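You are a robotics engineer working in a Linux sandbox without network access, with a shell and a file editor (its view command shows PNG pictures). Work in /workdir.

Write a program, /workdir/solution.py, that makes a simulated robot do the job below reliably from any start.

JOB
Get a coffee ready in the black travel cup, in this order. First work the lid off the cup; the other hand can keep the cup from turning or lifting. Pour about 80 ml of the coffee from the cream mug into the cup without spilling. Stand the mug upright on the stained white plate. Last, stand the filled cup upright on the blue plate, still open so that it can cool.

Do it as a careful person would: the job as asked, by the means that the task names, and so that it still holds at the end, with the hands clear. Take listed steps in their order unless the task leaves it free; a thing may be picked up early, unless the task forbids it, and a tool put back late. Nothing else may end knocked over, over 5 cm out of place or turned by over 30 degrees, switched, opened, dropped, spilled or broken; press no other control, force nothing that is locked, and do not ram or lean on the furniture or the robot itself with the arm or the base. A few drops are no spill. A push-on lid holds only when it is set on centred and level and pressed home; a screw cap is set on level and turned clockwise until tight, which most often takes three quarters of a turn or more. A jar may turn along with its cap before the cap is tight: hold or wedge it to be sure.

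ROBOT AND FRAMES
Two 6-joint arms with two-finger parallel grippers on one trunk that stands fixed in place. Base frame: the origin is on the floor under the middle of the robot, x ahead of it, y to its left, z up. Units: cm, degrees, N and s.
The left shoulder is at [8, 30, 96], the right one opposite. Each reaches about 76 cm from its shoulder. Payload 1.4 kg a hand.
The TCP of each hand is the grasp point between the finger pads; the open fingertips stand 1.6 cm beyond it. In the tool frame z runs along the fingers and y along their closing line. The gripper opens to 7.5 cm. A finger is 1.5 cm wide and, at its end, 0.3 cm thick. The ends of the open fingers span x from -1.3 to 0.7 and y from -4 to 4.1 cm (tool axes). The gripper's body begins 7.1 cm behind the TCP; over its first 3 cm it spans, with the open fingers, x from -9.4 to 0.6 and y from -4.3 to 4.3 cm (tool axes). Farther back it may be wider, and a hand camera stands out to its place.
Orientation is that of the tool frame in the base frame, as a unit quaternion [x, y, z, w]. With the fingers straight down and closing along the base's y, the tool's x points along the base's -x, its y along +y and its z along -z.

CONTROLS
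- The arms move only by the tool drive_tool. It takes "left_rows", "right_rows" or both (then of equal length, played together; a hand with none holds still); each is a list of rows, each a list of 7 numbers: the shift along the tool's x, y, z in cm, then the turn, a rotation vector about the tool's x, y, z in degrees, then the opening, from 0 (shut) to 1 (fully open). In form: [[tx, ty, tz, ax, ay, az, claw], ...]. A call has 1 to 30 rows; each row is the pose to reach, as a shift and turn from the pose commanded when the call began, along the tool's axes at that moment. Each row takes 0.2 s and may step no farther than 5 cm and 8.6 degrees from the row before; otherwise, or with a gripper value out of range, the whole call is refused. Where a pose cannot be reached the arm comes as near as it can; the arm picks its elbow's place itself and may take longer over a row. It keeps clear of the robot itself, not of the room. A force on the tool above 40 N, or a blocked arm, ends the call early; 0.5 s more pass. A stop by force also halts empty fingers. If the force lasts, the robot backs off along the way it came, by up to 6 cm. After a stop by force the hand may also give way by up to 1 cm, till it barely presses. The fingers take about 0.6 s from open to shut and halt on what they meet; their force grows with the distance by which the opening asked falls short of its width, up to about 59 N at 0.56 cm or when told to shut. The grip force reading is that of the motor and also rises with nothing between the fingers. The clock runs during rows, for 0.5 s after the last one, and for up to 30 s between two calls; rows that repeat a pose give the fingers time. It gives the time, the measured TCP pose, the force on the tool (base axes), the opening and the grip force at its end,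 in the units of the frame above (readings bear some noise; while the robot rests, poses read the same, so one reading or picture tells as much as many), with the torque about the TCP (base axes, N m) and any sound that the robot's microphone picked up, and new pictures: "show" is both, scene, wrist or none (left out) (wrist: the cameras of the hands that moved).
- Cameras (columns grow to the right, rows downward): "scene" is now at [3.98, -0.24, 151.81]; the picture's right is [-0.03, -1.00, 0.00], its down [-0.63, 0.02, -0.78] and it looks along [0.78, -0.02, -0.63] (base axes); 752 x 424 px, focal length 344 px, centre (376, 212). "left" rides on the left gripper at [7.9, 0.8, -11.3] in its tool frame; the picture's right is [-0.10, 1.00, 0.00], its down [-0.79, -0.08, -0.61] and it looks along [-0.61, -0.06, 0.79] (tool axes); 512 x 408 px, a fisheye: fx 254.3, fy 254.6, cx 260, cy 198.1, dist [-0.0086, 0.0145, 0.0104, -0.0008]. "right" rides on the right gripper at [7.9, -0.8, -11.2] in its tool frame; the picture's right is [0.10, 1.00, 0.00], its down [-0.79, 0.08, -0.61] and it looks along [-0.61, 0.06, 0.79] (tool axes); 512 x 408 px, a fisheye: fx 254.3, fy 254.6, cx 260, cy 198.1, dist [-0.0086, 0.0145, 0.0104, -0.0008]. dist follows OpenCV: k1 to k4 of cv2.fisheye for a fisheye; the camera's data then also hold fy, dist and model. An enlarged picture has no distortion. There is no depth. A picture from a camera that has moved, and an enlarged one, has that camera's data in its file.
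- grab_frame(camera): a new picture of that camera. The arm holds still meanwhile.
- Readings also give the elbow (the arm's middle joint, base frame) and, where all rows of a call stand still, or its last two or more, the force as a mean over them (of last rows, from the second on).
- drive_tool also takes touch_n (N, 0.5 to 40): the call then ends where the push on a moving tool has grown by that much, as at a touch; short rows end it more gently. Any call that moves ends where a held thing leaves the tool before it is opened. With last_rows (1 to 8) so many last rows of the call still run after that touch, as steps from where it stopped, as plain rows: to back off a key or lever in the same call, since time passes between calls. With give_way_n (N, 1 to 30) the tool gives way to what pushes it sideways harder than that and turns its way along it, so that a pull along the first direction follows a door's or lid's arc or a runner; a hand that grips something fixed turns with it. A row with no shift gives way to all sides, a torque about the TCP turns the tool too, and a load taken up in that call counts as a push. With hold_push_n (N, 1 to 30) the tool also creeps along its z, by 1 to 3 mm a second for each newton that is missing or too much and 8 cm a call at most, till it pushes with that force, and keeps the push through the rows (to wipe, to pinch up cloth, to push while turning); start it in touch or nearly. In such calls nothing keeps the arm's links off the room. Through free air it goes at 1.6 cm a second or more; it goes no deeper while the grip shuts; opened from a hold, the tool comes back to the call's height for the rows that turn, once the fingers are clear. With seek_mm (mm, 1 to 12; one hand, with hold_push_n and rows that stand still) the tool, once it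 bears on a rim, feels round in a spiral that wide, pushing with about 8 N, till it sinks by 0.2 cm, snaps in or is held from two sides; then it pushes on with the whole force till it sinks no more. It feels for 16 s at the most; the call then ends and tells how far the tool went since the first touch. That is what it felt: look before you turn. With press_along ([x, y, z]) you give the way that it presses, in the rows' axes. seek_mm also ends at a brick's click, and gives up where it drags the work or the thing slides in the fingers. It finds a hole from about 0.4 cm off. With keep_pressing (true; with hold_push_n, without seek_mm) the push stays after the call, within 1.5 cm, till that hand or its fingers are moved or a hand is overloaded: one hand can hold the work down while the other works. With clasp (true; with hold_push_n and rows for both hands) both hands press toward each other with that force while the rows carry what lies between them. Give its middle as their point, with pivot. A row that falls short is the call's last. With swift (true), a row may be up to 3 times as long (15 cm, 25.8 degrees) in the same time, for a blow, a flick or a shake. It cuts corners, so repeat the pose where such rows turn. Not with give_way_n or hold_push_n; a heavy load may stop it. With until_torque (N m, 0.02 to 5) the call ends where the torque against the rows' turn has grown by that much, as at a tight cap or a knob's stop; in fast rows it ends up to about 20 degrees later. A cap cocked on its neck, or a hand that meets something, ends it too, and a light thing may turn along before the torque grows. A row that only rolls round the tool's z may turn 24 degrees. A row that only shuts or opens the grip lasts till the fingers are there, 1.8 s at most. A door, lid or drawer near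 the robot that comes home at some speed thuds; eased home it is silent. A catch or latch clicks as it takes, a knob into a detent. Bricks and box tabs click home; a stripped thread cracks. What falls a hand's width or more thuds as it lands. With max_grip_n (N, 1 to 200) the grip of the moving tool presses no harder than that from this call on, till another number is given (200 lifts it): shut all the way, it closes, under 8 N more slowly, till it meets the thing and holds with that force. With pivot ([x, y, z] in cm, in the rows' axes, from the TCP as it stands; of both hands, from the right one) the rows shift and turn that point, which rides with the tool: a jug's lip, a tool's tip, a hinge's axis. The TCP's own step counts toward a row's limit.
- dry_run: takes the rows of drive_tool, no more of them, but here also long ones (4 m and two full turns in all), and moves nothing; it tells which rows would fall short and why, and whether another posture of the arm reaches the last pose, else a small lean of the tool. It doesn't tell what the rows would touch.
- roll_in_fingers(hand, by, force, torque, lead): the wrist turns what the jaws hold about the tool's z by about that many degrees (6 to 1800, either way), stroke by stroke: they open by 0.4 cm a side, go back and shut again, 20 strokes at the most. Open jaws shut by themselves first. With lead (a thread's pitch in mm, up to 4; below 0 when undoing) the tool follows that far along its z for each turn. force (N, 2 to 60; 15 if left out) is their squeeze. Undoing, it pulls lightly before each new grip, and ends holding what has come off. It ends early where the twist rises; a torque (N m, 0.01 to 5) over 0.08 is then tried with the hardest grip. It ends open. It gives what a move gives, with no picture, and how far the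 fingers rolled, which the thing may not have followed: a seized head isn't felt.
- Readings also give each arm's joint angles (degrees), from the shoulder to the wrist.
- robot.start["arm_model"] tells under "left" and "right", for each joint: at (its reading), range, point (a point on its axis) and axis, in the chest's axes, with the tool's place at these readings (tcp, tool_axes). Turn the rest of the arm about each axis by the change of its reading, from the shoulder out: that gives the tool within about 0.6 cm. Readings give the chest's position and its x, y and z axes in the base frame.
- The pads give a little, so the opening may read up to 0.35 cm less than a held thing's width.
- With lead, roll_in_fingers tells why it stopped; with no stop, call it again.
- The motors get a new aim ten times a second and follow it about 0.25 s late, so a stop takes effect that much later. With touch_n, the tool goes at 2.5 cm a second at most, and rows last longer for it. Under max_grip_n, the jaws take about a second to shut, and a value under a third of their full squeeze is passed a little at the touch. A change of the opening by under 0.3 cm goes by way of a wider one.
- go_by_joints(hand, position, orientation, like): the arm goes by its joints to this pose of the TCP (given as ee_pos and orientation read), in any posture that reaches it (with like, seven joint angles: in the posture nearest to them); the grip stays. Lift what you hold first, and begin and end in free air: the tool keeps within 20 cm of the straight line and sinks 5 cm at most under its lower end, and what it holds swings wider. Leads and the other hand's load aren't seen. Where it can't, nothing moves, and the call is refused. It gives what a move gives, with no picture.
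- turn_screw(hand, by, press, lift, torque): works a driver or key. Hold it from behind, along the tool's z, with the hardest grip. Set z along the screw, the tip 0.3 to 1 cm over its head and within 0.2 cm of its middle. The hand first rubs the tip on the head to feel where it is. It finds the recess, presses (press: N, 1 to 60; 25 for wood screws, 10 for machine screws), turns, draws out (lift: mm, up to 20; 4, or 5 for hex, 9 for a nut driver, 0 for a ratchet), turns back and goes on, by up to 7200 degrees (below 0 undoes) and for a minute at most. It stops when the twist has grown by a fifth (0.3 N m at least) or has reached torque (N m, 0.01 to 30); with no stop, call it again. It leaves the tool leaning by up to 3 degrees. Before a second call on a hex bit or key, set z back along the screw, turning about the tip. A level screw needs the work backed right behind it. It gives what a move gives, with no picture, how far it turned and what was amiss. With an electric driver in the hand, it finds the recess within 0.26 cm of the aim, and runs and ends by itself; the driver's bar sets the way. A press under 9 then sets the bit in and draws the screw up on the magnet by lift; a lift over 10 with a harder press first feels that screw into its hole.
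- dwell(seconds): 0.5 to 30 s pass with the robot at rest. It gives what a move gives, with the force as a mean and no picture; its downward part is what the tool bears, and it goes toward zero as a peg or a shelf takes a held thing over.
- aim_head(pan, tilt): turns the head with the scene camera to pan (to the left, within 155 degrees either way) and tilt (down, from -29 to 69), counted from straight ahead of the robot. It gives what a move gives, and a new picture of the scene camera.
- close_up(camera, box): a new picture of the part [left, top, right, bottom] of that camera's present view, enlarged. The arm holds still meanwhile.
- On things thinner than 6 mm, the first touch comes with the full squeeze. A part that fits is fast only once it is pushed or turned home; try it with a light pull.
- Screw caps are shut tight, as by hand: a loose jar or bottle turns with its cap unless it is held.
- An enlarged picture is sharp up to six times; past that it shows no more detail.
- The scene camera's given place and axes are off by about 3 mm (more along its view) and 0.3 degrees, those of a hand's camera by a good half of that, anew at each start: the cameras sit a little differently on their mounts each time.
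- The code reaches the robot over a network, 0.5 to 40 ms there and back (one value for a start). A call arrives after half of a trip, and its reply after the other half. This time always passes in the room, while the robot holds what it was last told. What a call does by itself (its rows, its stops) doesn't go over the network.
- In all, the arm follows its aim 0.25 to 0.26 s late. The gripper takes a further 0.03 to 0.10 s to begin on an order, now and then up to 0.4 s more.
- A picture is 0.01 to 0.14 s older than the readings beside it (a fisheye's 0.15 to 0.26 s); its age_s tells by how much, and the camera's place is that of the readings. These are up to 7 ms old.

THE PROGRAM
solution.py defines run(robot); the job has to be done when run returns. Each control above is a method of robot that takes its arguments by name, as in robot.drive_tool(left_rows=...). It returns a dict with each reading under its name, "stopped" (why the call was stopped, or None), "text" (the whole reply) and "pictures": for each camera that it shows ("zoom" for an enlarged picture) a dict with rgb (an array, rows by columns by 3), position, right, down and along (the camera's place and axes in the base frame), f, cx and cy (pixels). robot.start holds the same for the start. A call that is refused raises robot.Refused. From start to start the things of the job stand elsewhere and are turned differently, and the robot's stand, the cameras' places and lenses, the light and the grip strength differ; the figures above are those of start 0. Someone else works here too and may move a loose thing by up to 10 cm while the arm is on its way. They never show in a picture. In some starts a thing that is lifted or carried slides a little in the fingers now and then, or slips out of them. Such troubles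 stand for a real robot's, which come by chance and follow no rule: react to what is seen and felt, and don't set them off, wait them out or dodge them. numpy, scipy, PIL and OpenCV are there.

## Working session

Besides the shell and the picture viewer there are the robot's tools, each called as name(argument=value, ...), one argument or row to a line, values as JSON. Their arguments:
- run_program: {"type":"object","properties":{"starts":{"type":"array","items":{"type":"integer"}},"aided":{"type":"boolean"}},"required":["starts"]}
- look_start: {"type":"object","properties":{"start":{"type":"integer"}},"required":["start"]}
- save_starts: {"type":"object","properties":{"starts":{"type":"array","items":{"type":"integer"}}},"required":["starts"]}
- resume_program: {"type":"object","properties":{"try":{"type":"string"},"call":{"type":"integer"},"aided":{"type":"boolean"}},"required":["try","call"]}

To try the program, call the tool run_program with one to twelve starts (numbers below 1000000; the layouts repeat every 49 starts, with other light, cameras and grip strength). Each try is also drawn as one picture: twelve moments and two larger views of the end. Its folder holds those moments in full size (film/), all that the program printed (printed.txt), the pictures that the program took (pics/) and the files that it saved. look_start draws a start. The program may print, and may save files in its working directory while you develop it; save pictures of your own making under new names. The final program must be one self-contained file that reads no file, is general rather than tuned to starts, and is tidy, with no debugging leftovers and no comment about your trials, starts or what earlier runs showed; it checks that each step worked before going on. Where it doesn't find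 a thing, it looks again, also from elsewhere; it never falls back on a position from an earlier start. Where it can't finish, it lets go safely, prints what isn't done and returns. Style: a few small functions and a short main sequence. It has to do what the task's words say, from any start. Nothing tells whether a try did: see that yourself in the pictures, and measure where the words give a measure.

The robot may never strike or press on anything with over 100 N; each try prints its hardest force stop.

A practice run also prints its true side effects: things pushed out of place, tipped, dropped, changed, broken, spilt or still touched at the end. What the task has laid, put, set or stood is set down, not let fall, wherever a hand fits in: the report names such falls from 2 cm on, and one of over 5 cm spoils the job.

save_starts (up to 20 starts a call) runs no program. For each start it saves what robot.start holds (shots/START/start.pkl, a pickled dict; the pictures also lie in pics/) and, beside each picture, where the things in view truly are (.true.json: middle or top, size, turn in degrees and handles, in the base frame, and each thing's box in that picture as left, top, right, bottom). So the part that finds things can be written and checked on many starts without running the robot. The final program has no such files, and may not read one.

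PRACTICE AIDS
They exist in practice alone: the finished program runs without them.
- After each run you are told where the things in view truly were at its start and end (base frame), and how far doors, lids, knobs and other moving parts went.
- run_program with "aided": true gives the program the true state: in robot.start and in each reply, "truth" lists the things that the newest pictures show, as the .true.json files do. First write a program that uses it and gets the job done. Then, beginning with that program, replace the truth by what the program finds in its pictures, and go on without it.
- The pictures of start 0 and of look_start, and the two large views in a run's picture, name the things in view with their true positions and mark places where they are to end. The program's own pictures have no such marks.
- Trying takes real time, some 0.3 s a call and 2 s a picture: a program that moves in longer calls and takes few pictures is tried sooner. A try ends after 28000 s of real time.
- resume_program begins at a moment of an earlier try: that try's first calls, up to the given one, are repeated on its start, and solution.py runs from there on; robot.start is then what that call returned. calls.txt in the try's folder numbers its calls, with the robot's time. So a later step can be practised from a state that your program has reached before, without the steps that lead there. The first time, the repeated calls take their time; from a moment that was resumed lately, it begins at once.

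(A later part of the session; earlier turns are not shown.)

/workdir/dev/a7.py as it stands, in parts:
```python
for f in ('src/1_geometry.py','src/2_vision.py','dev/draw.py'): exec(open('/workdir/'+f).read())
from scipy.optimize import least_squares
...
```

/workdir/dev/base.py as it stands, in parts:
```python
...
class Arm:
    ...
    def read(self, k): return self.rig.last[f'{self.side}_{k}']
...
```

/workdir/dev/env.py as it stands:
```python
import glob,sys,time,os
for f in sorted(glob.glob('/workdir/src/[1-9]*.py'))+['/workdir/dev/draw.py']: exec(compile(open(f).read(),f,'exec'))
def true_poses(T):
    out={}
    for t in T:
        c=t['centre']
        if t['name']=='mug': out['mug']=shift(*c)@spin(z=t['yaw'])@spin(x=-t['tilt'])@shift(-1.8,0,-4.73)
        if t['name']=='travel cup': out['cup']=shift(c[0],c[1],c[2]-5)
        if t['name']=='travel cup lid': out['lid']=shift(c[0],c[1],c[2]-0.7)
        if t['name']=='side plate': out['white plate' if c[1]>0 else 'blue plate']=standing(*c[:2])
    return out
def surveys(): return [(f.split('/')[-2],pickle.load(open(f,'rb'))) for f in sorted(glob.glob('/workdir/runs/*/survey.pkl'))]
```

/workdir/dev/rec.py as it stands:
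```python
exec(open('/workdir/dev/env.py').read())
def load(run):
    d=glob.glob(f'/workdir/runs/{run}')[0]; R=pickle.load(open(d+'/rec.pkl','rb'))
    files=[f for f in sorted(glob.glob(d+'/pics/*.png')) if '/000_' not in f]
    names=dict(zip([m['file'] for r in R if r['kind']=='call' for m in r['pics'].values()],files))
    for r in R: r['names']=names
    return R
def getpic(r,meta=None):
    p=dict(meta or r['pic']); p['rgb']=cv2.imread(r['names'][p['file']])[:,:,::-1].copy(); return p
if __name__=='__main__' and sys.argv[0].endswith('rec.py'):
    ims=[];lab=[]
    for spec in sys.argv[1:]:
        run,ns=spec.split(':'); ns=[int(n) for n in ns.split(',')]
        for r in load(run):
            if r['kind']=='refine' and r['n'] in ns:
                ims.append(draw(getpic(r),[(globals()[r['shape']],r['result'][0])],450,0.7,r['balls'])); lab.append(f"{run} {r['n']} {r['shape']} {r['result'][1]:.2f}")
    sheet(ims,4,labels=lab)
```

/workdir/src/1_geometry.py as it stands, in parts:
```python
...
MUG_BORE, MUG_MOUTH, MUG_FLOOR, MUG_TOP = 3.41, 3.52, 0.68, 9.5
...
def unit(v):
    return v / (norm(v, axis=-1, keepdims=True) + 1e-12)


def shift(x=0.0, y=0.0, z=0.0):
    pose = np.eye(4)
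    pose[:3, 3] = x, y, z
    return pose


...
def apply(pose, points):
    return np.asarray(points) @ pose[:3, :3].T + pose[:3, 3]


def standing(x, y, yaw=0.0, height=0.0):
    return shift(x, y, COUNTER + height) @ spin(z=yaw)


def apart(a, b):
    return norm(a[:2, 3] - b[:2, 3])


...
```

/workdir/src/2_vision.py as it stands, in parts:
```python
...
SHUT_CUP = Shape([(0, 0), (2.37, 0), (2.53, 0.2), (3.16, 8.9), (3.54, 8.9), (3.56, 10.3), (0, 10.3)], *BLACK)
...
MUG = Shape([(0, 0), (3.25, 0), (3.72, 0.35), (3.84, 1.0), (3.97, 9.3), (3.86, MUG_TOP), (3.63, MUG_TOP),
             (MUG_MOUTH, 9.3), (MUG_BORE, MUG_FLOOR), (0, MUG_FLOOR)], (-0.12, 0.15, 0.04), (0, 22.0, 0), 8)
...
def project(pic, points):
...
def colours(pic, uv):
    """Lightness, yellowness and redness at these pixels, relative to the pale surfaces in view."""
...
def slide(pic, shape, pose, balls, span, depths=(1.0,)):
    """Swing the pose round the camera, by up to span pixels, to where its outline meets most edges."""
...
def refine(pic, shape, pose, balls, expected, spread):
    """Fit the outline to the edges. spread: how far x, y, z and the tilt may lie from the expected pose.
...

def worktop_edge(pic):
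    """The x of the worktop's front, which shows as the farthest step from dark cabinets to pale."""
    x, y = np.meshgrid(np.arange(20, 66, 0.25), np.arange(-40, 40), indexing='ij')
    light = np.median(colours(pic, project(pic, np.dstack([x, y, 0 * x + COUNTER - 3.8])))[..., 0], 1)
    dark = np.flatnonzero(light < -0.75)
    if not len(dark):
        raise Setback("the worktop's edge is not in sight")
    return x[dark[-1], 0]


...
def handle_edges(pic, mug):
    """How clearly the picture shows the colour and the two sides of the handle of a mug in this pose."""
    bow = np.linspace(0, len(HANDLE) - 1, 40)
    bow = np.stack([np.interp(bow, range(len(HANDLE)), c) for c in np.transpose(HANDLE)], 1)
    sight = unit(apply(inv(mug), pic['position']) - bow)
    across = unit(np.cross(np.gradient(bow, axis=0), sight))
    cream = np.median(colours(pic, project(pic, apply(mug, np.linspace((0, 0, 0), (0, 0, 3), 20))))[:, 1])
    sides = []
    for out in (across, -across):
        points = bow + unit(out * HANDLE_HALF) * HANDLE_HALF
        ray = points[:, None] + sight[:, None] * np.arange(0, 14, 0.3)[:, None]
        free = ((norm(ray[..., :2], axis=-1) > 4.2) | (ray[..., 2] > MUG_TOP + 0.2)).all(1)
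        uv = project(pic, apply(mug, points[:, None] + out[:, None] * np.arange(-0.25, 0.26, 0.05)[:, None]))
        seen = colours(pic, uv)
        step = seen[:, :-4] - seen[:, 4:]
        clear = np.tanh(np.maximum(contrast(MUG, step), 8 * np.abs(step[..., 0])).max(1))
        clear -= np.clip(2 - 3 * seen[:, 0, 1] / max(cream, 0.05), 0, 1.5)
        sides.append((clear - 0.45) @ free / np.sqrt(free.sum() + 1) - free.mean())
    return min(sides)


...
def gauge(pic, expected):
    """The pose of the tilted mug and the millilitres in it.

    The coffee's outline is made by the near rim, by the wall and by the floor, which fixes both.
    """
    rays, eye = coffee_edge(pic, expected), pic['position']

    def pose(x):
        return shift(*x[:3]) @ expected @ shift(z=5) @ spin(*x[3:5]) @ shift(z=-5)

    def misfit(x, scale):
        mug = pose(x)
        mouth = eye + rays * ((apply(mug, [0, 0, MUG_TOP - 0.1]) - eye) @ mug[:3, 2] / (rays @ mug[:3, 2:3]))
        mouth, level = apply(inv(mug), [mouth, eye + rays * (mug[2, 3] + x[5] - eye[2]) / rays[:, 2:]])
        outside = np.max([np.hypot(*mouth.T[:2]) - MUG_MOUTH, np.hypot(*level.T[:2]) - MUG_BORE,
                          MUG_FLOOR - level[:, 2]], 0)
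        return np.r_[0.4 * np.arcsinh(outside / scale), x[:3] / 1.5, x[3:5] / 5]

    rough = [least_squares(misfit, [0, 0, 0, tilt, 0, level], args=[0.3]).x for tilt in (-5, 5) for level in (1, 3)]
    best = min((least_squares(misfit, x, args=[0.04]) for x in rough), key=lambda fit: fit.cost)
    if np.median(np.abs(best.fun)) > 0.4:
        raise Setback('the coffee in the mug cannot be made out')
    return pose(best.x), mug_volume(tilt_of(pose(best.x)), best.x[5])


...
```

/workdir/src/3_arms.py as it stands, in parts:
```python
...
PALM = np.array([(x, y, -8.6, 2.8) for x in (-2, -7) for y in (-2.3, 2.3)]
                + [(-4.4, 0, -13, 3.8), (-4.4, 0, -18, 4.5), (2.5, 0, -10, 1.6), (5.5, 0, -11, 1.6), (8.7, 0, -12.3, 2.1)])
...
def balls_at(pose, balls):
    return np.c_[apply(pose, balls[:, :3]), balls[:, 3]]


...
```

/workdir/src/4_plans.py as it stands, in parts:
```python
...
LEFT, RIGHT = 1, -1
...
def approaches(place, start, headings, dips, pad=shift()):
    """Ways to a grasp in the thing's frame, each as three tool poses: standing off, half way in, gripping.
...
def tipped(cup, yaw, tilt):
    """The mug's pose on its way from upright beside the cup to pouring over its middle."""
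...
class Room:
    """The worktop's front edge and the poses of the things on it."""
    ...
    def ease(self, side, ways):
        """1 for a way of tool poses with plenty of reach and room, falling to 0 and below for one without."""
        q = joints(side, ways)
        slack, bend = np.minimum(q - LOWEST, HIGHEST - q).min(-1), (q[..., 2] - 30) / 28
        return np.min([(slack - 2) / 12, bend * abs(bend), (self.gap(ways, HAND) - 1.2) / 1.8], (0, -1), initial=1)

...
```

View /workdir/pics/m.png

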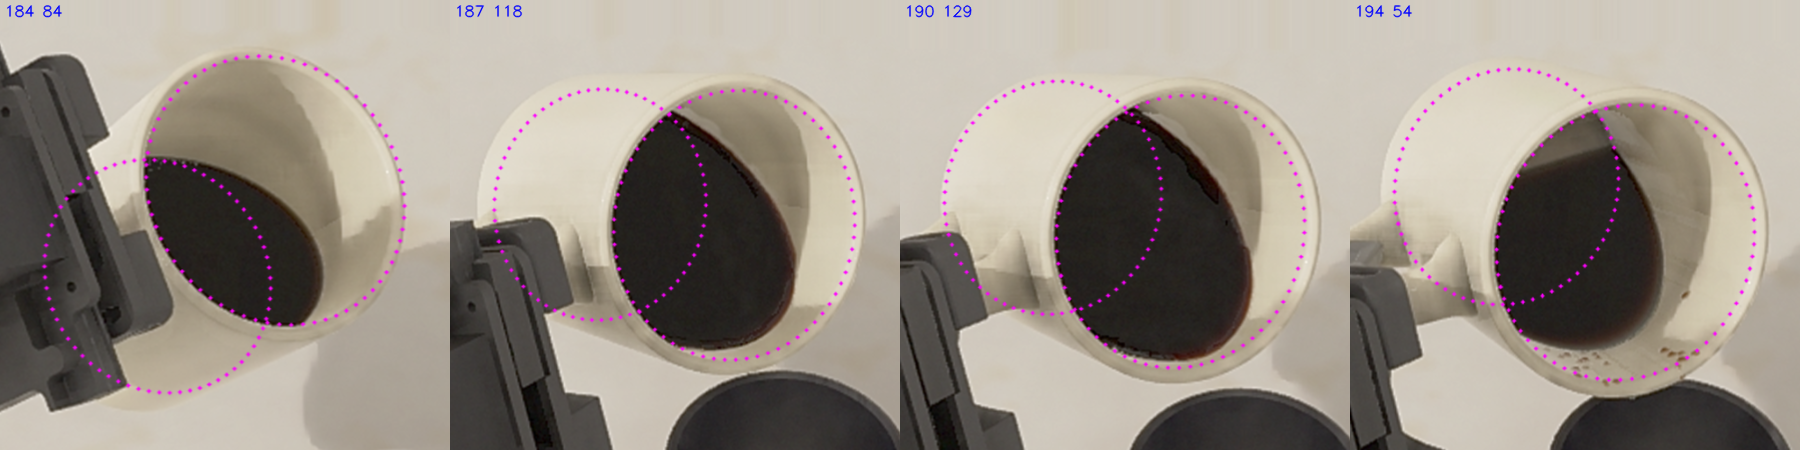

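```bash
cd /workdir && python - <<'E'
p='src/2_vision.py'; s=open(p).read()
s=s.replace("    cream = np.median(colours(pic, project(pic, apply(mug, np.linspace((0, 0, 0), (0, 0, 3), 20))))[:, 1])\n","    grey = np.clip(1 - colours(pic, project(pic, apply(mug, bow)))[:, 1] / 0.05, 0, 1)\n")
s=s.replace("        clear -= np.clip(2 - 3 * seen[:, 0, 1] / max(cream, 0.05), 0, 1.5)\n","").replace("(clear - 0.45) @ free","(clear - 0.45 - 0.6 * grey) @ free")
open(p,'w').write(s)
E
timeout 250 python dev/h1.py 0.8
cat > dev/h2.py <<'E'
exec(open('/workdir/dev/rec.py').read())
rng=np.random.default_rng(0); D=[]
for n,s in surveys():
    T=true_poses(s['truth']); D+=[(n,s['mug'],MUG,T['mug']),(n,s['travel cup'],SHUT_CUP,T['cup'])]
for run in sys.argv[1:]:
    for r in load(run):
        if r['kind']=='call' and r['truth']: T=true_poses(r['truth'])
        if r['kind']=='refine' and 'zoom' in r['pic']['file'] and r['result'][1]>0.58 and r['shape'] in ('MUG','WHITE_PLATE'):
            D.append((f"{run}:{r['n']}",getpic(r),globals()[r['shape']],T[{'MUG':'mug','WHITE_PLATE':'white plate'}[r['shape']]]))
S={}
for n,p,sh,T in D:
    for k in range(2):
        e=shift(*rng.uniform(-0.8,0.8,2))@T; out=[]
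        r0=slide(p,sh,e,NOB,36)
        for sz in (0.5,0.2,0.1):
            P,q=refine(p,sh,r0,NOB,e,(1,1,sz,0.3)); out+=[q,apart(P,T)]
        S.setdefault(sh.shade,[]).append(out)
for k,v in S.items(): print(k,'min',np.min(v,0),'mean',np.mean(v,0),'max',np.max(v,0))
E
timeout 300 python dev/h2.py 017_start14 017_start8 017_start16 018_start65
```

```text
015_start14 159 err 2 0.32 0.0 -162
015_start18 20 err 0 -0.13 -0.53 -160
016_start16:9 174 err 0 -0.23 -0.33 18
016_start16:40 174 err 8 -0.28 -0.47 18
016_start16:97 174 err 8 -0.13 -0.31 18
017_start14:11 159 err 12 -0.11 0.0 -168
017_start16:9 174 err 8 -0.23 -0.34 18
017_start16:39 174 err 0 -0.15 -0.45 22
017_start16:94 174 err 8 -0.28 -0.4 22
017_start8:94 165 err -152 0.72 0.92 -152
018_start14:11 159 err 12 -0.06 0.0 -168
018_start16:9 174 err 8 -0.22 -0.35 18
018_start65:9 174 err 0 0.02 -0.48 18
019_start16:9 174 err 0 -0.25 -0.33 18
019_start65:9 174 err 0 0.0 -0.5 18
36 err 152.0 good min -0.2793473620832627 bad max 0.9242324630431344 margin [-0.21 -0.11 -0.06  0.08  0.1   0.12]
8 min [0.58 0.09 0.58 0.06 0.57 0.08] mean [0.85 0.48 0.82 0.54 0.79 0.58] max [0.98 0.82 0.97 1.3  0.96 1.45]
0 min [0.68 0.09 0.69 0.04 0.52 0.03] mean [0.88 0.61 0.82 0.54 0.76 0.56] max [0.98 1.22 0.9  1.08 0.9  1.09]
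10 min [0.66 0.13 0.65 0.27 0.57 0.22] mean [0.87 0.41 0.89 0.53 0.81 0.65] max [0.96 0.59 0.96 1.12 0.95 1.29]
```

```bash
cd /workdir && python - <<'E'
p='src/2_vision.py'; s=open(p).read()
s=s.replace("    grey = np.clip(1 - colours(pic, project(pic, apply(mug, bow)))[:, 1] / 0.05, 0, 1)\n","")
s=s.replace("(clear - 0.45 - 0.6 * grey) @ free","(clear - 0.45) @ free")
s=s.replace("    return min(sides)\n","""    rim, top = colours(pic, project(pic, apply(mug, [(3.75, 0, MUG_TOP), (6.2, 0, 8.3)])))[:, 0]
    return min(sides) - 5 * np.clip(rim - top - 0.12, 0, 0.4)
""").replace("shows the colour and the two sides of","shows the pale top and the two sides of")
s=s.replace('''def worktop_edge''','''def fit(pic, shape, guess, balls, span, spread=(1, 1, 0.5, 0.3), depths=(1.0,)):
    return refine(pic, shape, slide(pic, shape, guess, balls, span, depths), balls, guess, spread)


def worktop_edge''').replace("key=lambda fit: fit.cost","key=lambda found: found.cost")
open(p,'w').write(s)
E
timeout 250 python dev/h1.py 0.8
python - <<'E'
exec(open('/workdir/dev/env.py').read())
pic=dict(position=np.array([3.5,0,151.]))
ring=np.array([(3.7*np.cos(a),3.7*np.sin(a),9.5) for a in np.linspace(0,6.28,36)])
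def margin(cup,yaw,tilt,g):
    M=tipped(cup,yaw,tilt); B=balls_at(M@g,PALM); s=unit(apply(M,ring)-pic['position']); c=B[:,:3]-pic['position']
    return (np.sqrt((c**2).sum(1)-(s@c.T)**2)-B[:,3]).min()
for dip in (38,):
  g=approaches((-7.5,0,3.8),(-5.5,0,1.5),[180],[dip])[0,2]
  for x,y in ((37,0),(42,-15),(42,6),(50,-5),(57,-10),(60,-15)):
    cup=standing(x,y); b=np.degrees(np.arctan2(y,x-3.5)); R=Room(x-5,{})
    print(x,y,*[f"{rel}: {margin(cup,rel+b,38,g):.1f}/{margin(cup,rel+b,52,g):.1f} e{R.ease(LEFT,np.array([tipped(cup,rel+b,t)@g for t in (0,35,55,75,88)])):.1f} v{np.degrees(np.arccos(unit(pic['position']-cup[:3,3]-[0,0,15])@tipped(cup,rel+b,52)[:3,2])):.0f} |" for rel in (90,100,110,120,130)])
E
```

```text
015_start18 20 err 0 -0.13 -0.43 -154
36 err 2.0 good min -0.13269751344918768 bad max 0.0 margin [0.3  0.84 0.86 0.88 0.91 0.96]
37 0 90: 3.9/3.9 e1.0 v15 | 100: 3.5/3.3 e1.0 v17 | 110: 2.9/2.7 e1.0 v20 | 120: 2.4/2.1 e1.0 v26 | 130: 1.9/1.4 e1.0 v31 |
42 -15 90: 3.9/3.9 e-0.1 v9 | 100: 3.3/3.3 e-0.1 v12 | 110: 2.7/2.6 e-0.1 v17 | 120: 2.0/1.9 e0.0 v24 | 130: 1.4/1.1 e1.0 v30 |
42 6 90: 3.9/3.9 e1.0 v11 | 100: 3.3/3.3 e1.0 v13 | 110: 2.7/2.7 e1.0 v18 | 120: 2.1/1.9 e1.0 v24 | 130: 1.6/1.2 e1.0 v31 |
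50 -5 90: 3.8/4.0 e-0.1 v6 | 100: 3.2/3.3 e-0.1 v9 | 110: 2.5/2.6 e-0.1 v16 | 120: 1.8/1.8 e0.6 v23 | 130: 1.1/0.9 e1.0 v30 |
57 -10 90: 3.8/4.0 e-0.1 v1 | 100: 3.1/3.3 e-0.1 v8 | 110: 2.3/2.6 e-0.1 v16 | 120: 1.5/1.7 e-0.1 v23 | 130: 0.7/0.7 e-0.1 v31 |
60 -15 90: 3.7/3.9 e-0.1 v1 | 100: 3.0/3.2 e-0.1 v8 | 110: 2.2/2.5 e-0.1 v16 | 120: 1.4/1.6 e-0.1 v24 | 130: 0.5/0.6 e-0.1 v31 |
```

```bash
cd /workdir; ls; wc -l src/*.py dev/*.py; cat src/1_geometry.py; cat src/2_vision.py
```

```text
__pycache__
dev
pics
runs
shots
solution.py
src
start0
    84 src/1_geometry.py
   305 src/2_vision.py
   132 src/3_arms.py
   217 src/4_plans.py
   108 src/6_rig.py
   198 src/7_steps.py
    34 dev/a1.py
    19 dev/a2.py
    31 dev/a3.py
    19 dev/a4.py
    36 dev/a5.py
    31 dev/a6.py
    40 dev/a7.py
   105 dev/base.py
    14 dev/c1.py
    28 dev/draw.py
    29 dev/e1.py
    25 dev/e2.py
    16 dev/e3.py
    14 dev/e4.py
    42 dev/e5.py
    55 dev/e6.py
    59 dev/e7.py
    59 dev/e8.py
    12 dev/env.py
    15 dev/f1.py
   137 dev/fit.py
    11 dev/g1.py
    23 dev/h1.py
    18 dev/h2.py
    15 dev/h3.py
    91 dev/hooks.py
    14 dev/layouts.py
    12 dev/mont.py
    59 dev/mot.py
    21 dev/p1.py
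    41 dev/p2.py
    17 dev/rec.py
    17 dev/v1.py
    17 dev/v2.py
    11 dev/v3.py
    23 dev/x1.py
  2254 total
"""Open the travel cup, pour 80 ml of coffee into it, and stand mug and cup on their plates.

Lengths are in cm and angles in degrees. A pose is a 4 x 4 matrix in the base frame. A thing's
own frame lies in the middle of its foot with z up; the mug's x points along its handle.
"""
from collections import namedtuple
from itertools import product

import cv2
import numpy as np
from numpy.linalg import inv, norm
from scipy.optimize import least_squares
from scipy.spatial.transform import Rotation

PORTION = 80.0  # ml
ENOUGH = 70.0  # ml; with less the cup is topped up
WEIR = 100.0  # ml a second over the mug's lip when the coffee stands 1 cm above it
COUNTER = 91.4  # height of the worktop
PLATE_WELL = 0.9  # height of a plate's middle over the worktop
FREE_DEPTH = 28  # behind this much of the worktop the kitchen's other things begin
MUG_BORE, MUG_MOUTH, MUG_FLOOR, MUG_TOP = 3.41, 3.52, 0.68, 9.5
MUG_LIP = np.array([0, 3.7, MUG_TOP])


class Setback(Exception):
    """A step did not work out and has to be tried afresh."""


# ---------------------------------------------------------------- poses

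def unit(v):
    return v / (norm(v, axis=-1, keepdims=True) + 1e-12)


def shift(x=0.0, y=0.0, z=0.0):
    pose = np.eye(4)
    pose[:3, 3] = x, y, z
    return pose


def spin(x=0.0, y=0.0, z=0.0):
    pose = np.eye(4)
    pose[:3, :3] = cv2.Rodrigues(np.radians([x, y, z]))[0]
    return pose


def turn_of(pose):
    return Rotation.from_matrix(pose[:3, :3]).as_rotvec(degrees=True)


def tilt_of(pose):
    return np.degrees(np.arccos(np.clip(pose[2, 2], -1, 1)))


def yaw_of(pose):
    return np.degrees(np.arctan2(pose[1, 0], pose[0, 0]))


def wrap(angle):
    return (angle + 180) % 360 - 180


def apply(pose, points):
    return np.asarray(points) @ pose[:3, :3].T + pose[:3, 3]


def standing(x, y, yaw=0.0, height=0.0):
    return shift(x, y, COUNTER + height) @ spin(z=yaw)


def apart(a, b):
    return norm(a[:2, 3] - b[:2, 3])


def line(a, b, step, turn, least=1):
    """Poses that lead from a to b in steps of at most this length and angle."""
    move, twist = b[:3, 3] - a[:3, 3], turn_of(inv(a) @ b)
    count = max(least, int(np.ceil(max(norm(move) / step, norm(twist) / turn) - 1e-6)))
    return [shift(*move * t) @ a @ spin(*twist * t) for t in np.arange(1, count + 1) / count]


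HOVER, LID_SEAT = shift(z=4), shift(z=8.9)


# ---------------------------------------------------------------- outlines in pictures

# profile: (radius, height) round the axis. colour: lightness, yellowness and redness beside the worktop's.
# tint: the worth of a step in these at the outline. shade: that of a step in lightness of either sign.
Shape = namedtuple('Shape', 'profile colour tint shade')
BLACK = (-1.05, -0.05, 0.01), (-3.0, 4.0, 0), 0
SHUT_CUP = Shape([(0, 0), (2.37, 0), (2.53, 0.2), (3.16, 8.9), (3.54, 8.9), (3.56, 10.3), (0, 10.3)], *BLACK)
OPEN_CUP = Shape([(0, 0), (2.37, 0), (2.53, 0.2), (3.25, 10.0), (0, 10.0)], *BLACK)
LID = Shape([(0, 0), (3.54, 0), (3.56, 1.4), (0, 1.4)], *BLACK)
MUG = Shape([(0, 0), (3.25, 0), (3.72, 0.35), (3.84, 1.0), (3.97, 9.3), (3.86, MUG_TOP), (3.63, MUG_TOP),
             (MUG_MOUTH, 9.3), (MUG_BORE, MUG_FLOOR), (0, MUG_FLOOR)], (-0.12, 0.15, 0.04), (0, 22.0, 0), 8)
HANDLE = [(4.4, 0, 7.9), (5.4, 0, 8.1), (6.35, 0, 7.75), (7.0, 0, 6.9), (7.2, 0, 5.7), (6.8, 0, 4.2), (5.75, 0, 2.85),
          (4.4, 0, 2.0)]
HANDLE_HALF = np.array([0.47, 0.7, 0.47])
PLATE = [(0, 0), (6, 0), (9.9, 1.8), (9.9, 2.0), (0, 2.0)]
WHITE_PLATE = Shape(PLATE, (0, 0, 0.04), (5.0, -10.0, 0), 10)
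BLUE_PLATE = Shape(PLATE, (-0.65, -0.37, -0.18), (-1.0, -4.0, -3.0), 0)

# posts: (x, radius, height) of the cylinders that a standing thing fills. balls: (x, y, z, radius) of
# those that a carried thing fills. weight: in N.
Thing = namedtuple('Thing', 'shapes posts balls weight')
THINGS = {
    'blue plate': Thing([BLUE_PLATE], [(0, 10, 2)], np.zeros((0, 4)), 0),
    'white plate': Thing([WHITE_PLATE], [(0, 10, 2)], np.zeros((0, 4)), 0),
    'cup': Thing([SHUT_CUP, OPEN_CUP], [(0, 3.6, 10.3)], np.array([(0, 0, 2.7, 2.9), (0, 0, 7.5, 3.7)]), 1.2),
    'mug': Thing([MUG], [(0, 4, MUG_TOP), (6.2, 1.6, 8.5)],
                 np.array([(0, 0, 4, 4.3), (0, 0, 7, 4.3), (5.8, 0, 5.5, 2)]), 4.5),
    'lid': Thing([LID], [(0, 3.6, 1.4)], np.array([(0, 0, 3, 3.8)]), 0.2),
}


def project(pic, points):
    d = np.asarray(points, float) - pic['position']
    x, y, z = d @ pic['right'], d @ pic['down'], d @ pic['along']
    if pic.get('model') == 'fisheye':
        r = np.hypot(x, y) + 1e-9
        angle = np.arctan2(r, z)
        scale = angle * np.polyval([*pic['dist'][::-1], 1], angle ** 2) / r
    else:
        scale = 1 / np.maximum(z, 0.1)
    return np.stack([pic['cx'] + pic['f'] * x * scale, pic['cy'] + pic.get('fy', pic['f']) * y * scale], -1)


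def in_view(pic, uv):
    return ((uv > 3) & (uv < np.array(pic['rgb'].shape[1::-1]) - 3)).all(-1)


def colours(pic, uv):
    """Lightness, yellowness and redness at these pixels, relative to the pale surfaces in view."""
    if 'colours' not in pic:
        r, g, b = cv2.split(np.log(cv2.GaussianBlur(np.float32(pic['rgb']), (0, 0), 0.8) + 30))
        image = np.dstack([(r + g) / 2, cv2.GaussianBlur(g - b, (0, 0), 1), cv2.GaussianBlur(r - g, (0, 0), 1)])
        some = image[::4, ::4].reshape(-1, 3)
        pic['colours'] = image - np.median(some[some[:, 0] >= np.median(some[:, 0])], 0)
    flat = np.float32(uv - 0.5).reshape(len(uv), -1, 2)
    found = cv2.remap(pic['colours'], flat[..., 0], flat[..., 1], cv2.INTER_LINEAR, borderMode=cv2.BORDER_REPLICATE)
    return found.reshape(*uv.shape[:-1], 3)


def contrast(shape, step):
    return step @ shape.tint + shape.shade * np.abs(step[..., 0])


def contour(shape, eye, gap):
    """Points and normals where the sight from the eye grazes a round thing, in the thing's frame."""
    profile = np.array(shape.profile, float)
    far, along = np.hypot(*eye[:2]), np.diff(profile, axis=0)
    normal = unit(along[:, ::-1] * [1, -1])
    rows = []
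    for k, ((r, z), (nr, nz)) in enumerate(zip(profile, normal)):
        graze = (r - nz * (eye[2] - z) / nr) / far if nr > 1e-6 else 2
        count = int(norm(along[k]) / gap) if abs(graze) < 1 else 0
        rows += [(*(profile[k] + along[k] * (i + 0.5) / count), sign * np.arccos(graze), nr, nz)
                 for i in range(count) for sign in (-1, 1)]
        if k and normal[k - 1, 0] * nz > normal[k - 1, 1] * nr:
            angles = np.arange(-np.pi, np.pi, gap / r)
            facing = np.c_[far * np.cos(angles) - r, np.full(len(angles), eye[2] - z)] @ normal[k - 1:k + 1].T
            rows += [(r, z, a, *unit(np.abs(f[::-1]) @ normal[k - 1:k + 1]))
                     for a, f in zip(angles, facing) if f[0] * f[1] < 0]
    r, z, angle, nr, nz = np.array(rows).T
    c, s = np.cos(angle + np.arctan2(eye[1], eye[0])), np.sin(angle + np.arctan2(eye[1], eye[0]))
    points, normals = np.c_[r * c, r * s, z], np.c_[nr * c, nr * s, nz]
    sight = points[:, None] + unit(eye - points)[:, None] * np.arange(0 if shape.shade else -6, 8, 0.3)[:, None]
    outside = profile[1:profile[:, 1].argmax() + 1]
    wall = np.interp(sight[..., 2], outside[:, 1], outside[:, 0], 0, 0) * (sight[..., 2] < outside[-1, 1] - 0.2)
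    free = (np.hypot(sight[..., 0], sight[..., 1]) > wall - 0.05).all(1)
    return points[free], normals[free]


def hidden(pic, points, balls):
    """Which points have one of the balls (x, y, z, radius) between them and the camera."""
    sight, centres = points - pic['position'], balls[:, :3] - pic['position']
    depth = unit(sight) @ centres.T
    met = (centres ** 2).sum(1) - depth ** 2 < balls[:, 3] ** 2
    return (met & (depth > 3) & (depth < norm(sight, axis=-1)[..., None])).any(-1)


def outline(pic, shape, pose, balls=None, gap=0.3):
    """The visible outline: its points in the room, their pixels and the outward pixel normals."""
    points, normals = contour(shape, apply(inv(pose), pic['position']), gap)
    points, normals = apply(pose, points), normals @ pose[:3, :3].T
    uv = project(pic, points)
    tangent = project(pic, points + 0.01 * unit(np.cross(normals, points - pic['position']))) - uv
    keep = np.ones(len(uv), bool) if balls is None else in_view(pic, uv) & ~hidden(pic, points, balls)
    return points[keep], uv[keep], unit(tangent[keep, ::-1] * [-1, 1])


def edge_offsets(pic, shape, uv, out, reach):
    """How far outward the thing's edge lies from each outline pixel, and how clear it is."""
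    steps = np.arange(-reach - 1.5, reach + 1.6, 0.5)
    across = colours(pic, uv[:, None] + out[:, None] * steps[:, None])
    strength, steps = np.maximum(contrast(shape, across[:, :-6] - across[:, 6:]), 1e-6), steps[3:-3]
    peak = strength >= np.maximum(np.roll(strength, 1, 1), np.roll(strength, -1, 1))
    best = (np.tanh(strength) * peak * np.exp(-0.7 * (steps / reach) ** 2)).argmax(1)[:, None]
    clear = np.take_along_axis(strength, best, 1)
    weight = np.maximum(strength - 0.6 * clear, 0) * (np.abs(np.arange(len(steps)) - best) <= 3)
    return (weight * steps).sum(1) / weight.sum(1), np.tanh(clear[:, 0])


def slide(pic, shape, pose, balls, span, depths=(1.0,)):
    """Swing the pose round the camera, by up to span pixels, to where its outline meets most edges."""
    eye, ticks = pic['position'], np.arange(-span, span + 1, 3.0)
    moves = np.array(list(product(ticks, ticks)))
    middle = apply(pose, [0, 0, np.max(shape.profile, 0)[1] / 2])
    best = -1.0, np.zeros(2), pose
    for depth in depths:
        trial = shift(*(middle - eye) * (depth - 1)) @ pose
        _, uv, out = outline(pic, shape, trial, balls, 0.45)
        if len(uv):
            at = uv + moves[:, None]
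            score = np.tanh(contrast(shape, colours(pic, at - 2.5 * out) - colours(pic, at + 2.5 * out))).mean(1)
            if score.max() > best[0]:
                best = score.max(), moves[score.argmax()], trial
    axes = np.array([pic['right'], pic['down']])
    rate = project(pic, middle + np.cross(np.radians(axes), middle - eye)) - project(pic, middle)
    return shift(*eye) @ spin(*np.linalg.solve(rate.T, best[1]) @ axes) @ shift(*-eye) @ best[2]


def refine(pic, shape, pose, balls, expected, spread):
    """Fit the outline to the edges. spread: how far x, y, z and the tilt may lie from the expected pose.

    Returns the pose and the share of the visible outline that lies on a clear edge.
    """
    prior = 1 / np.r_[spread[:3], np.radians([spread[3]] * 3)]
    for reach in (8, 6, 4, 3, 3):
        points, uv, out = outline(pic, shape, pose, balls)
        if len(uv) < 25:
            return pose, 0.0
        offset, clear = edge_offsets(pic, shape, uv, out, reach)
        rate = np.stack([((project(pic, points + 0.01 * e) - uv) * out).sum(1) * 100 for e in np.eye(3)], 1)
        jacobian = np.c_[rate, np.cross(points - pose[:3, 3], rate)]
        away = np.r_[pose[:3, 3] - expected[:3, 3], np.radians(turn_of(pose @ inv(expected)))]
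        step = np.zeros(6)
        for scale in reach / np.array([1, 2, 3, 4, 4]):
            weight = 0.4 * clear / np.sqrt(1 + ((offset - jacobian @ step) / scale) ** 4)
            step = np.linalg.lstsq(np.vstack([jacobian * weight[:, None], np.diag(prior)]),
                                   np.r_[offset * weight, -prior * away], rcond=None)[0]
        pose = shift(*pose[:3, 3] + step[:3]) @ spin(*np.degrees(step[3:])) @ shift(*-pose[:3, 3]) @ pose
    return pose, np.mean((np.abs(offset - jacobian @ step) < 1.5) & (clear > 0.3))


def fit(pic, shape, guess, balls, span, spread=(1, 1, 0.5, 0.3), depths=(1.0,)):
    return refine(pic, shape, slide(pic, shape, guess, balls, span, depths), balls, guess, spread)


def worktop_edge(pic):
    """The x of the worktop's front, which shows as the farthest step from dark cabinets to pale."""
    x, y = np.meshgrid(np.arange(20, 66, 0.25), np.arange(-40, 40), indexing='ij')
    light = np.median(colours(pic, project(pic, np.dstack([x, y, 0 * x + COUNTER - 3.8])))[..., 0], 1)
    dark = np.flatnonzero(light < -0.75)
    if not len(dark):
        raise Setback("the worktop's edge is not in sight")
    return x[dark[-1], 0]


def likeness(pic, shape, pose):
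    """The share of what lies inside the outline that has the thing's colour."""
    uv = outline(pic, shape, pose)[1]
    inner = np.vstack([uv.mean(0) + (uv - uv.mean(0)) * k for k in (0.6, 0.8)])
    return np.mean(norm((colours(pic, inner) - shape.colour) / [0.55, 0.08, 0.07], axis=1) < 1)


def scan(pic, shape, edge, balls):
    """The places on the worktop where a thing of this shape may stand, the likeliest first."""
    moves = np.array(list(product(np.arange(-4, 4, 0.4), np.arange(-4, 4, 0.4), [0])))
    found, places = [], []
    for x, y in product(edge + np.arange(5, FREE_DEPTH + 10, 8), range(-56, 57, 8)):
        points, _, out = outline(pic, shape, standing(x, y), None, 0.15 * np.max(shape.profile, 0)[0])
        uv, free = project(pic, points + moves[:, None]), ~hidden(pic, points + moves[:, None], balls)
        edges = np.tanh(contrast(shape, colours(pic, uv - 1.7 * out) - colours(pic, uv + 1.7 * out)) / 2)
        score = (edges * free).sum(1) / np.maximum(free.sum(1), 0.6 * len(points))
        pose = shift(*moves[score.argmax()]) @ standing(x, y)
        found.append((score.max() * likeness(pic, shape, pose), pose))
    for score, pose in sorted(found, key=lambda hit: -hit[0]):
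        if score > 0.1 and all(apart(pose, other) > 5 for other in places):
            places.append(pose)
    return places[:4]


def handle_edges(pic, mug):
    """How clearly the picture shows the pale top and the two sides of the handle of a mug in this pose."""
    bow = np.linspace(0, len(HANDLE) - 1, 40)
    bow = np.stack([np.interp(bow, range(len(HANDLE)), c) for c in np.transpose(HANDLE)], 1)
    sight = unit(apply(inv(mug), pic['position']) - bow)
    across = unit(np.cross(np.gradient(bow, axis=0), sight))
    sides = []
    for out in (across, -across):
        points = bow + unit(out * HANDLE_HALF) * HANDLE_HALF
        ray = points[:, None] + sight[:, None] * np.arange(0, 14, 0.3)[:, None]
        free = ((norm(ray[..., :2], axis=-1) > 4.2) | (ray[..., 2] > MUG_TOP + 0.2)).all(1)
        uv = project(pic, apply(mug, points[:, None] + out[:, None] * np.arange(-0.25, 0.26, 0.05)[:, None]))
        seen = colours(pic, uv)
        step = seen[:, :-4] - seen[:, 4:]
        clear = np.tanh(np.maximum(contrast(MUG, step), 8 * np.abs(step[..., 0])).max(1))
        sides.append((clear - 0.45) @ free / np.sqrt(free.sum() + 1) - free.mean())
    rim, top = colours(pic, project(pic, apply(mug, [(3.75, 0, MUG_TOP), (6.2, 0, 8.3)])))[:, 0]
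    return min(sides) - 5 * np.clip(rim - top - 0.12, 0, 0.4)


def with_handle(pic, mug):
    return max((mug @ spin(z=yaw) for yaw in np.arange(-180, 180, 1.5)), key=lambda pose: handle_edges(pic, pose))


def camera_shift(pic, hand, width):
    """How far along the tool's y a hand's camera sits off its given place, by the fingers' edges, or None."""
    back, offsets = np.linspace(0.5, 3, 12), []
    for sign in (1, -1):
        edge = np.c_[-0.6 - 0.9 * back, np.full(12, sign * width / 2), 1.6 - back]
        uv = project(pic, apply(hand, edge))
        inward = project(pic, apply(hand, edge - [0, sign, 0])) - uv
        offset, clear = edge_offsets(pic, LID, uv, unit(inward), 12)
        if np.median(clear) < 0.8:
            return None
        offsets.append(np.median((offset / norm(inward, axis=1))[clear > 0.7]))
    return (offsets[0] - offsets[1]) / 2 if abs(sum(offsets)) < 0.35 else None


def coffee_edge(pic, mug):
    """Sight lines to the outline of the dark coffee in a tilted mug."""
    colours(pic, np.zeros((1, 2)))
    ring = [(4.4 * np.cos(a), 4.4 * np.sin(a), MUG_TOP) for a in np.linspace(0, 2 * np.pi, 30)]
    mouth = cv2.fillPoly(np.zeros(pic['rgb'].shape[:2], np.uint8), [np.int32(project(pic, apply(mug, ring)))], 1)
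    dark = cv2.morphologyEx(np.uint8(pic['colours'][..., 0] < -1.15), cv2.MORPH_OPEN, np.ones((5, 5)))
    count, labels = cv2.connectedComponents(dark)
    inside = np.bincount(labels.ravel(), np.where(mouth, 1.0, -0.5).ravel() * dark.ravel(), count)
    if inside.max() < 1000:
        raise Setback('the coffee in the mug is not in sight')
    edge = cv2.findContours(np.uint8(labels == inside.argmax()), cv2.RETR_EXTERNAL, cv2.CHAIN_APPROX_NONE)[0][0]
    uv = (edge[::4, 0] + 0.5 - [pic['cx'], pic['cy']]) / pic['f']
    return pic['along'] + uv @ [pic['right'], pic['down']]


def gauge(pic, expected):
    """The pose of the tilted mug and the millilitres in it.

    The coffee's outline is made by the near rim, by the wall and by the floor, which fixes both.
    """
    rays, eye = coffee_edge(pic, expected), pic['position']

    def pose(x):
        return shift(*x[:3]) @ expected @ shift(z=5) @ spin(*x[3:5]) @ shift(z=-5)

    def misfit(x, scale):
        mug = pose(x)
        mouth = eye + rays * ((apply(mug, [0, 0, MUG_TOP - 0.1]) - eye) @ mug[:3, 2] / (rays @ mug[:3, 2:3]))
        mouth, level = apply(inv(mug), [mouth, eye + rays * (mug[2, 3] + x[5] - eye[2]) / rays[:, 2:]])
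        outside = np.max([np.hypot(*mouth.T[:2]) - MUG_MOUTH, np.hypot(*level.T[:2]) - MUG_BORE,
                          MUG_FLOOR - level[:, 2]], 0)
        return np.r_[0.4 * np.arcsinh(outside / scale), x[:3] / 1.5, x[3:5] / 5]

    rough = [least_squares(misfit, [0, 0, 0, tilt, 0, level], args=[0.3]).x for tilt in (-5, 5) for level in (1, 3)]
    best = min((least_squares(misfit, x, args=[0.04]) for x in rough), key=lambda found: found.cost)
    if np.median(np.abs(best.fun)) > 0.4:
        raise Setback('the coffee in the mug cannot be made out')
    return pose(best.x), mug_volume(tilt_of(pose(best.x)), best.x[5])


# ---------------------------------------------------------------- coffee

def mug_volume(tilt, level):
    """Millilitres in the tilted mug when the coffee stands this high over the middle of its foot."""
    z = np.arange(MUG_FLOOR - 0.16, MUG_TOP, 0.1)
    wet = np.subtract.outer(level, z * np.cos(np.radians(tilt))) / (MUG_BORE * np.sin(np.radians(tilt)))
    wet = np.clip(wet, -1, 1)
    return 0.1 * MUG_BORE ** 2 * (np.arccos(-wet) + wet * np.sqrt(1 - wet ** 2)).sum(-1)


def lip_height(tilt):
    return MUG_TOP * np.cos(np.radians(tilt)) - MUG_MOUTH * np.sin(np.radians(tilt))


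def remainder(volume, tilts):
    """What stays in the mug after these rows of tilts. The lip works as a round weir."""
    heads = np.linspace(0, 2.5, 11)
    for tilt in np.interp(np.arange(0, len(tilts) - 1, 0.25), range(len(tilts)), tilts):
        volume -= 0.05 * WEIR * np.interp(volume, mug_volume(tilt, lip_height(tilt) + heads), heads) ** 2
    return volume


def stroke(ready, volume, portion):
    """Rows of tilts that pour the portion. They are brisk, since a thin stream runs down the mug's side."""
    rises = [np.linspace(ready, peak, 1 + int(np.ceil((peak - ready) / 7.8))) for peak in np.arange(ready + 5, 92, 0.5)]
    return min((np.r_[rise, rise[::-1]] for rise in rises), key=lambda t: abs(volume - remainder(volume, t) - portion))
```

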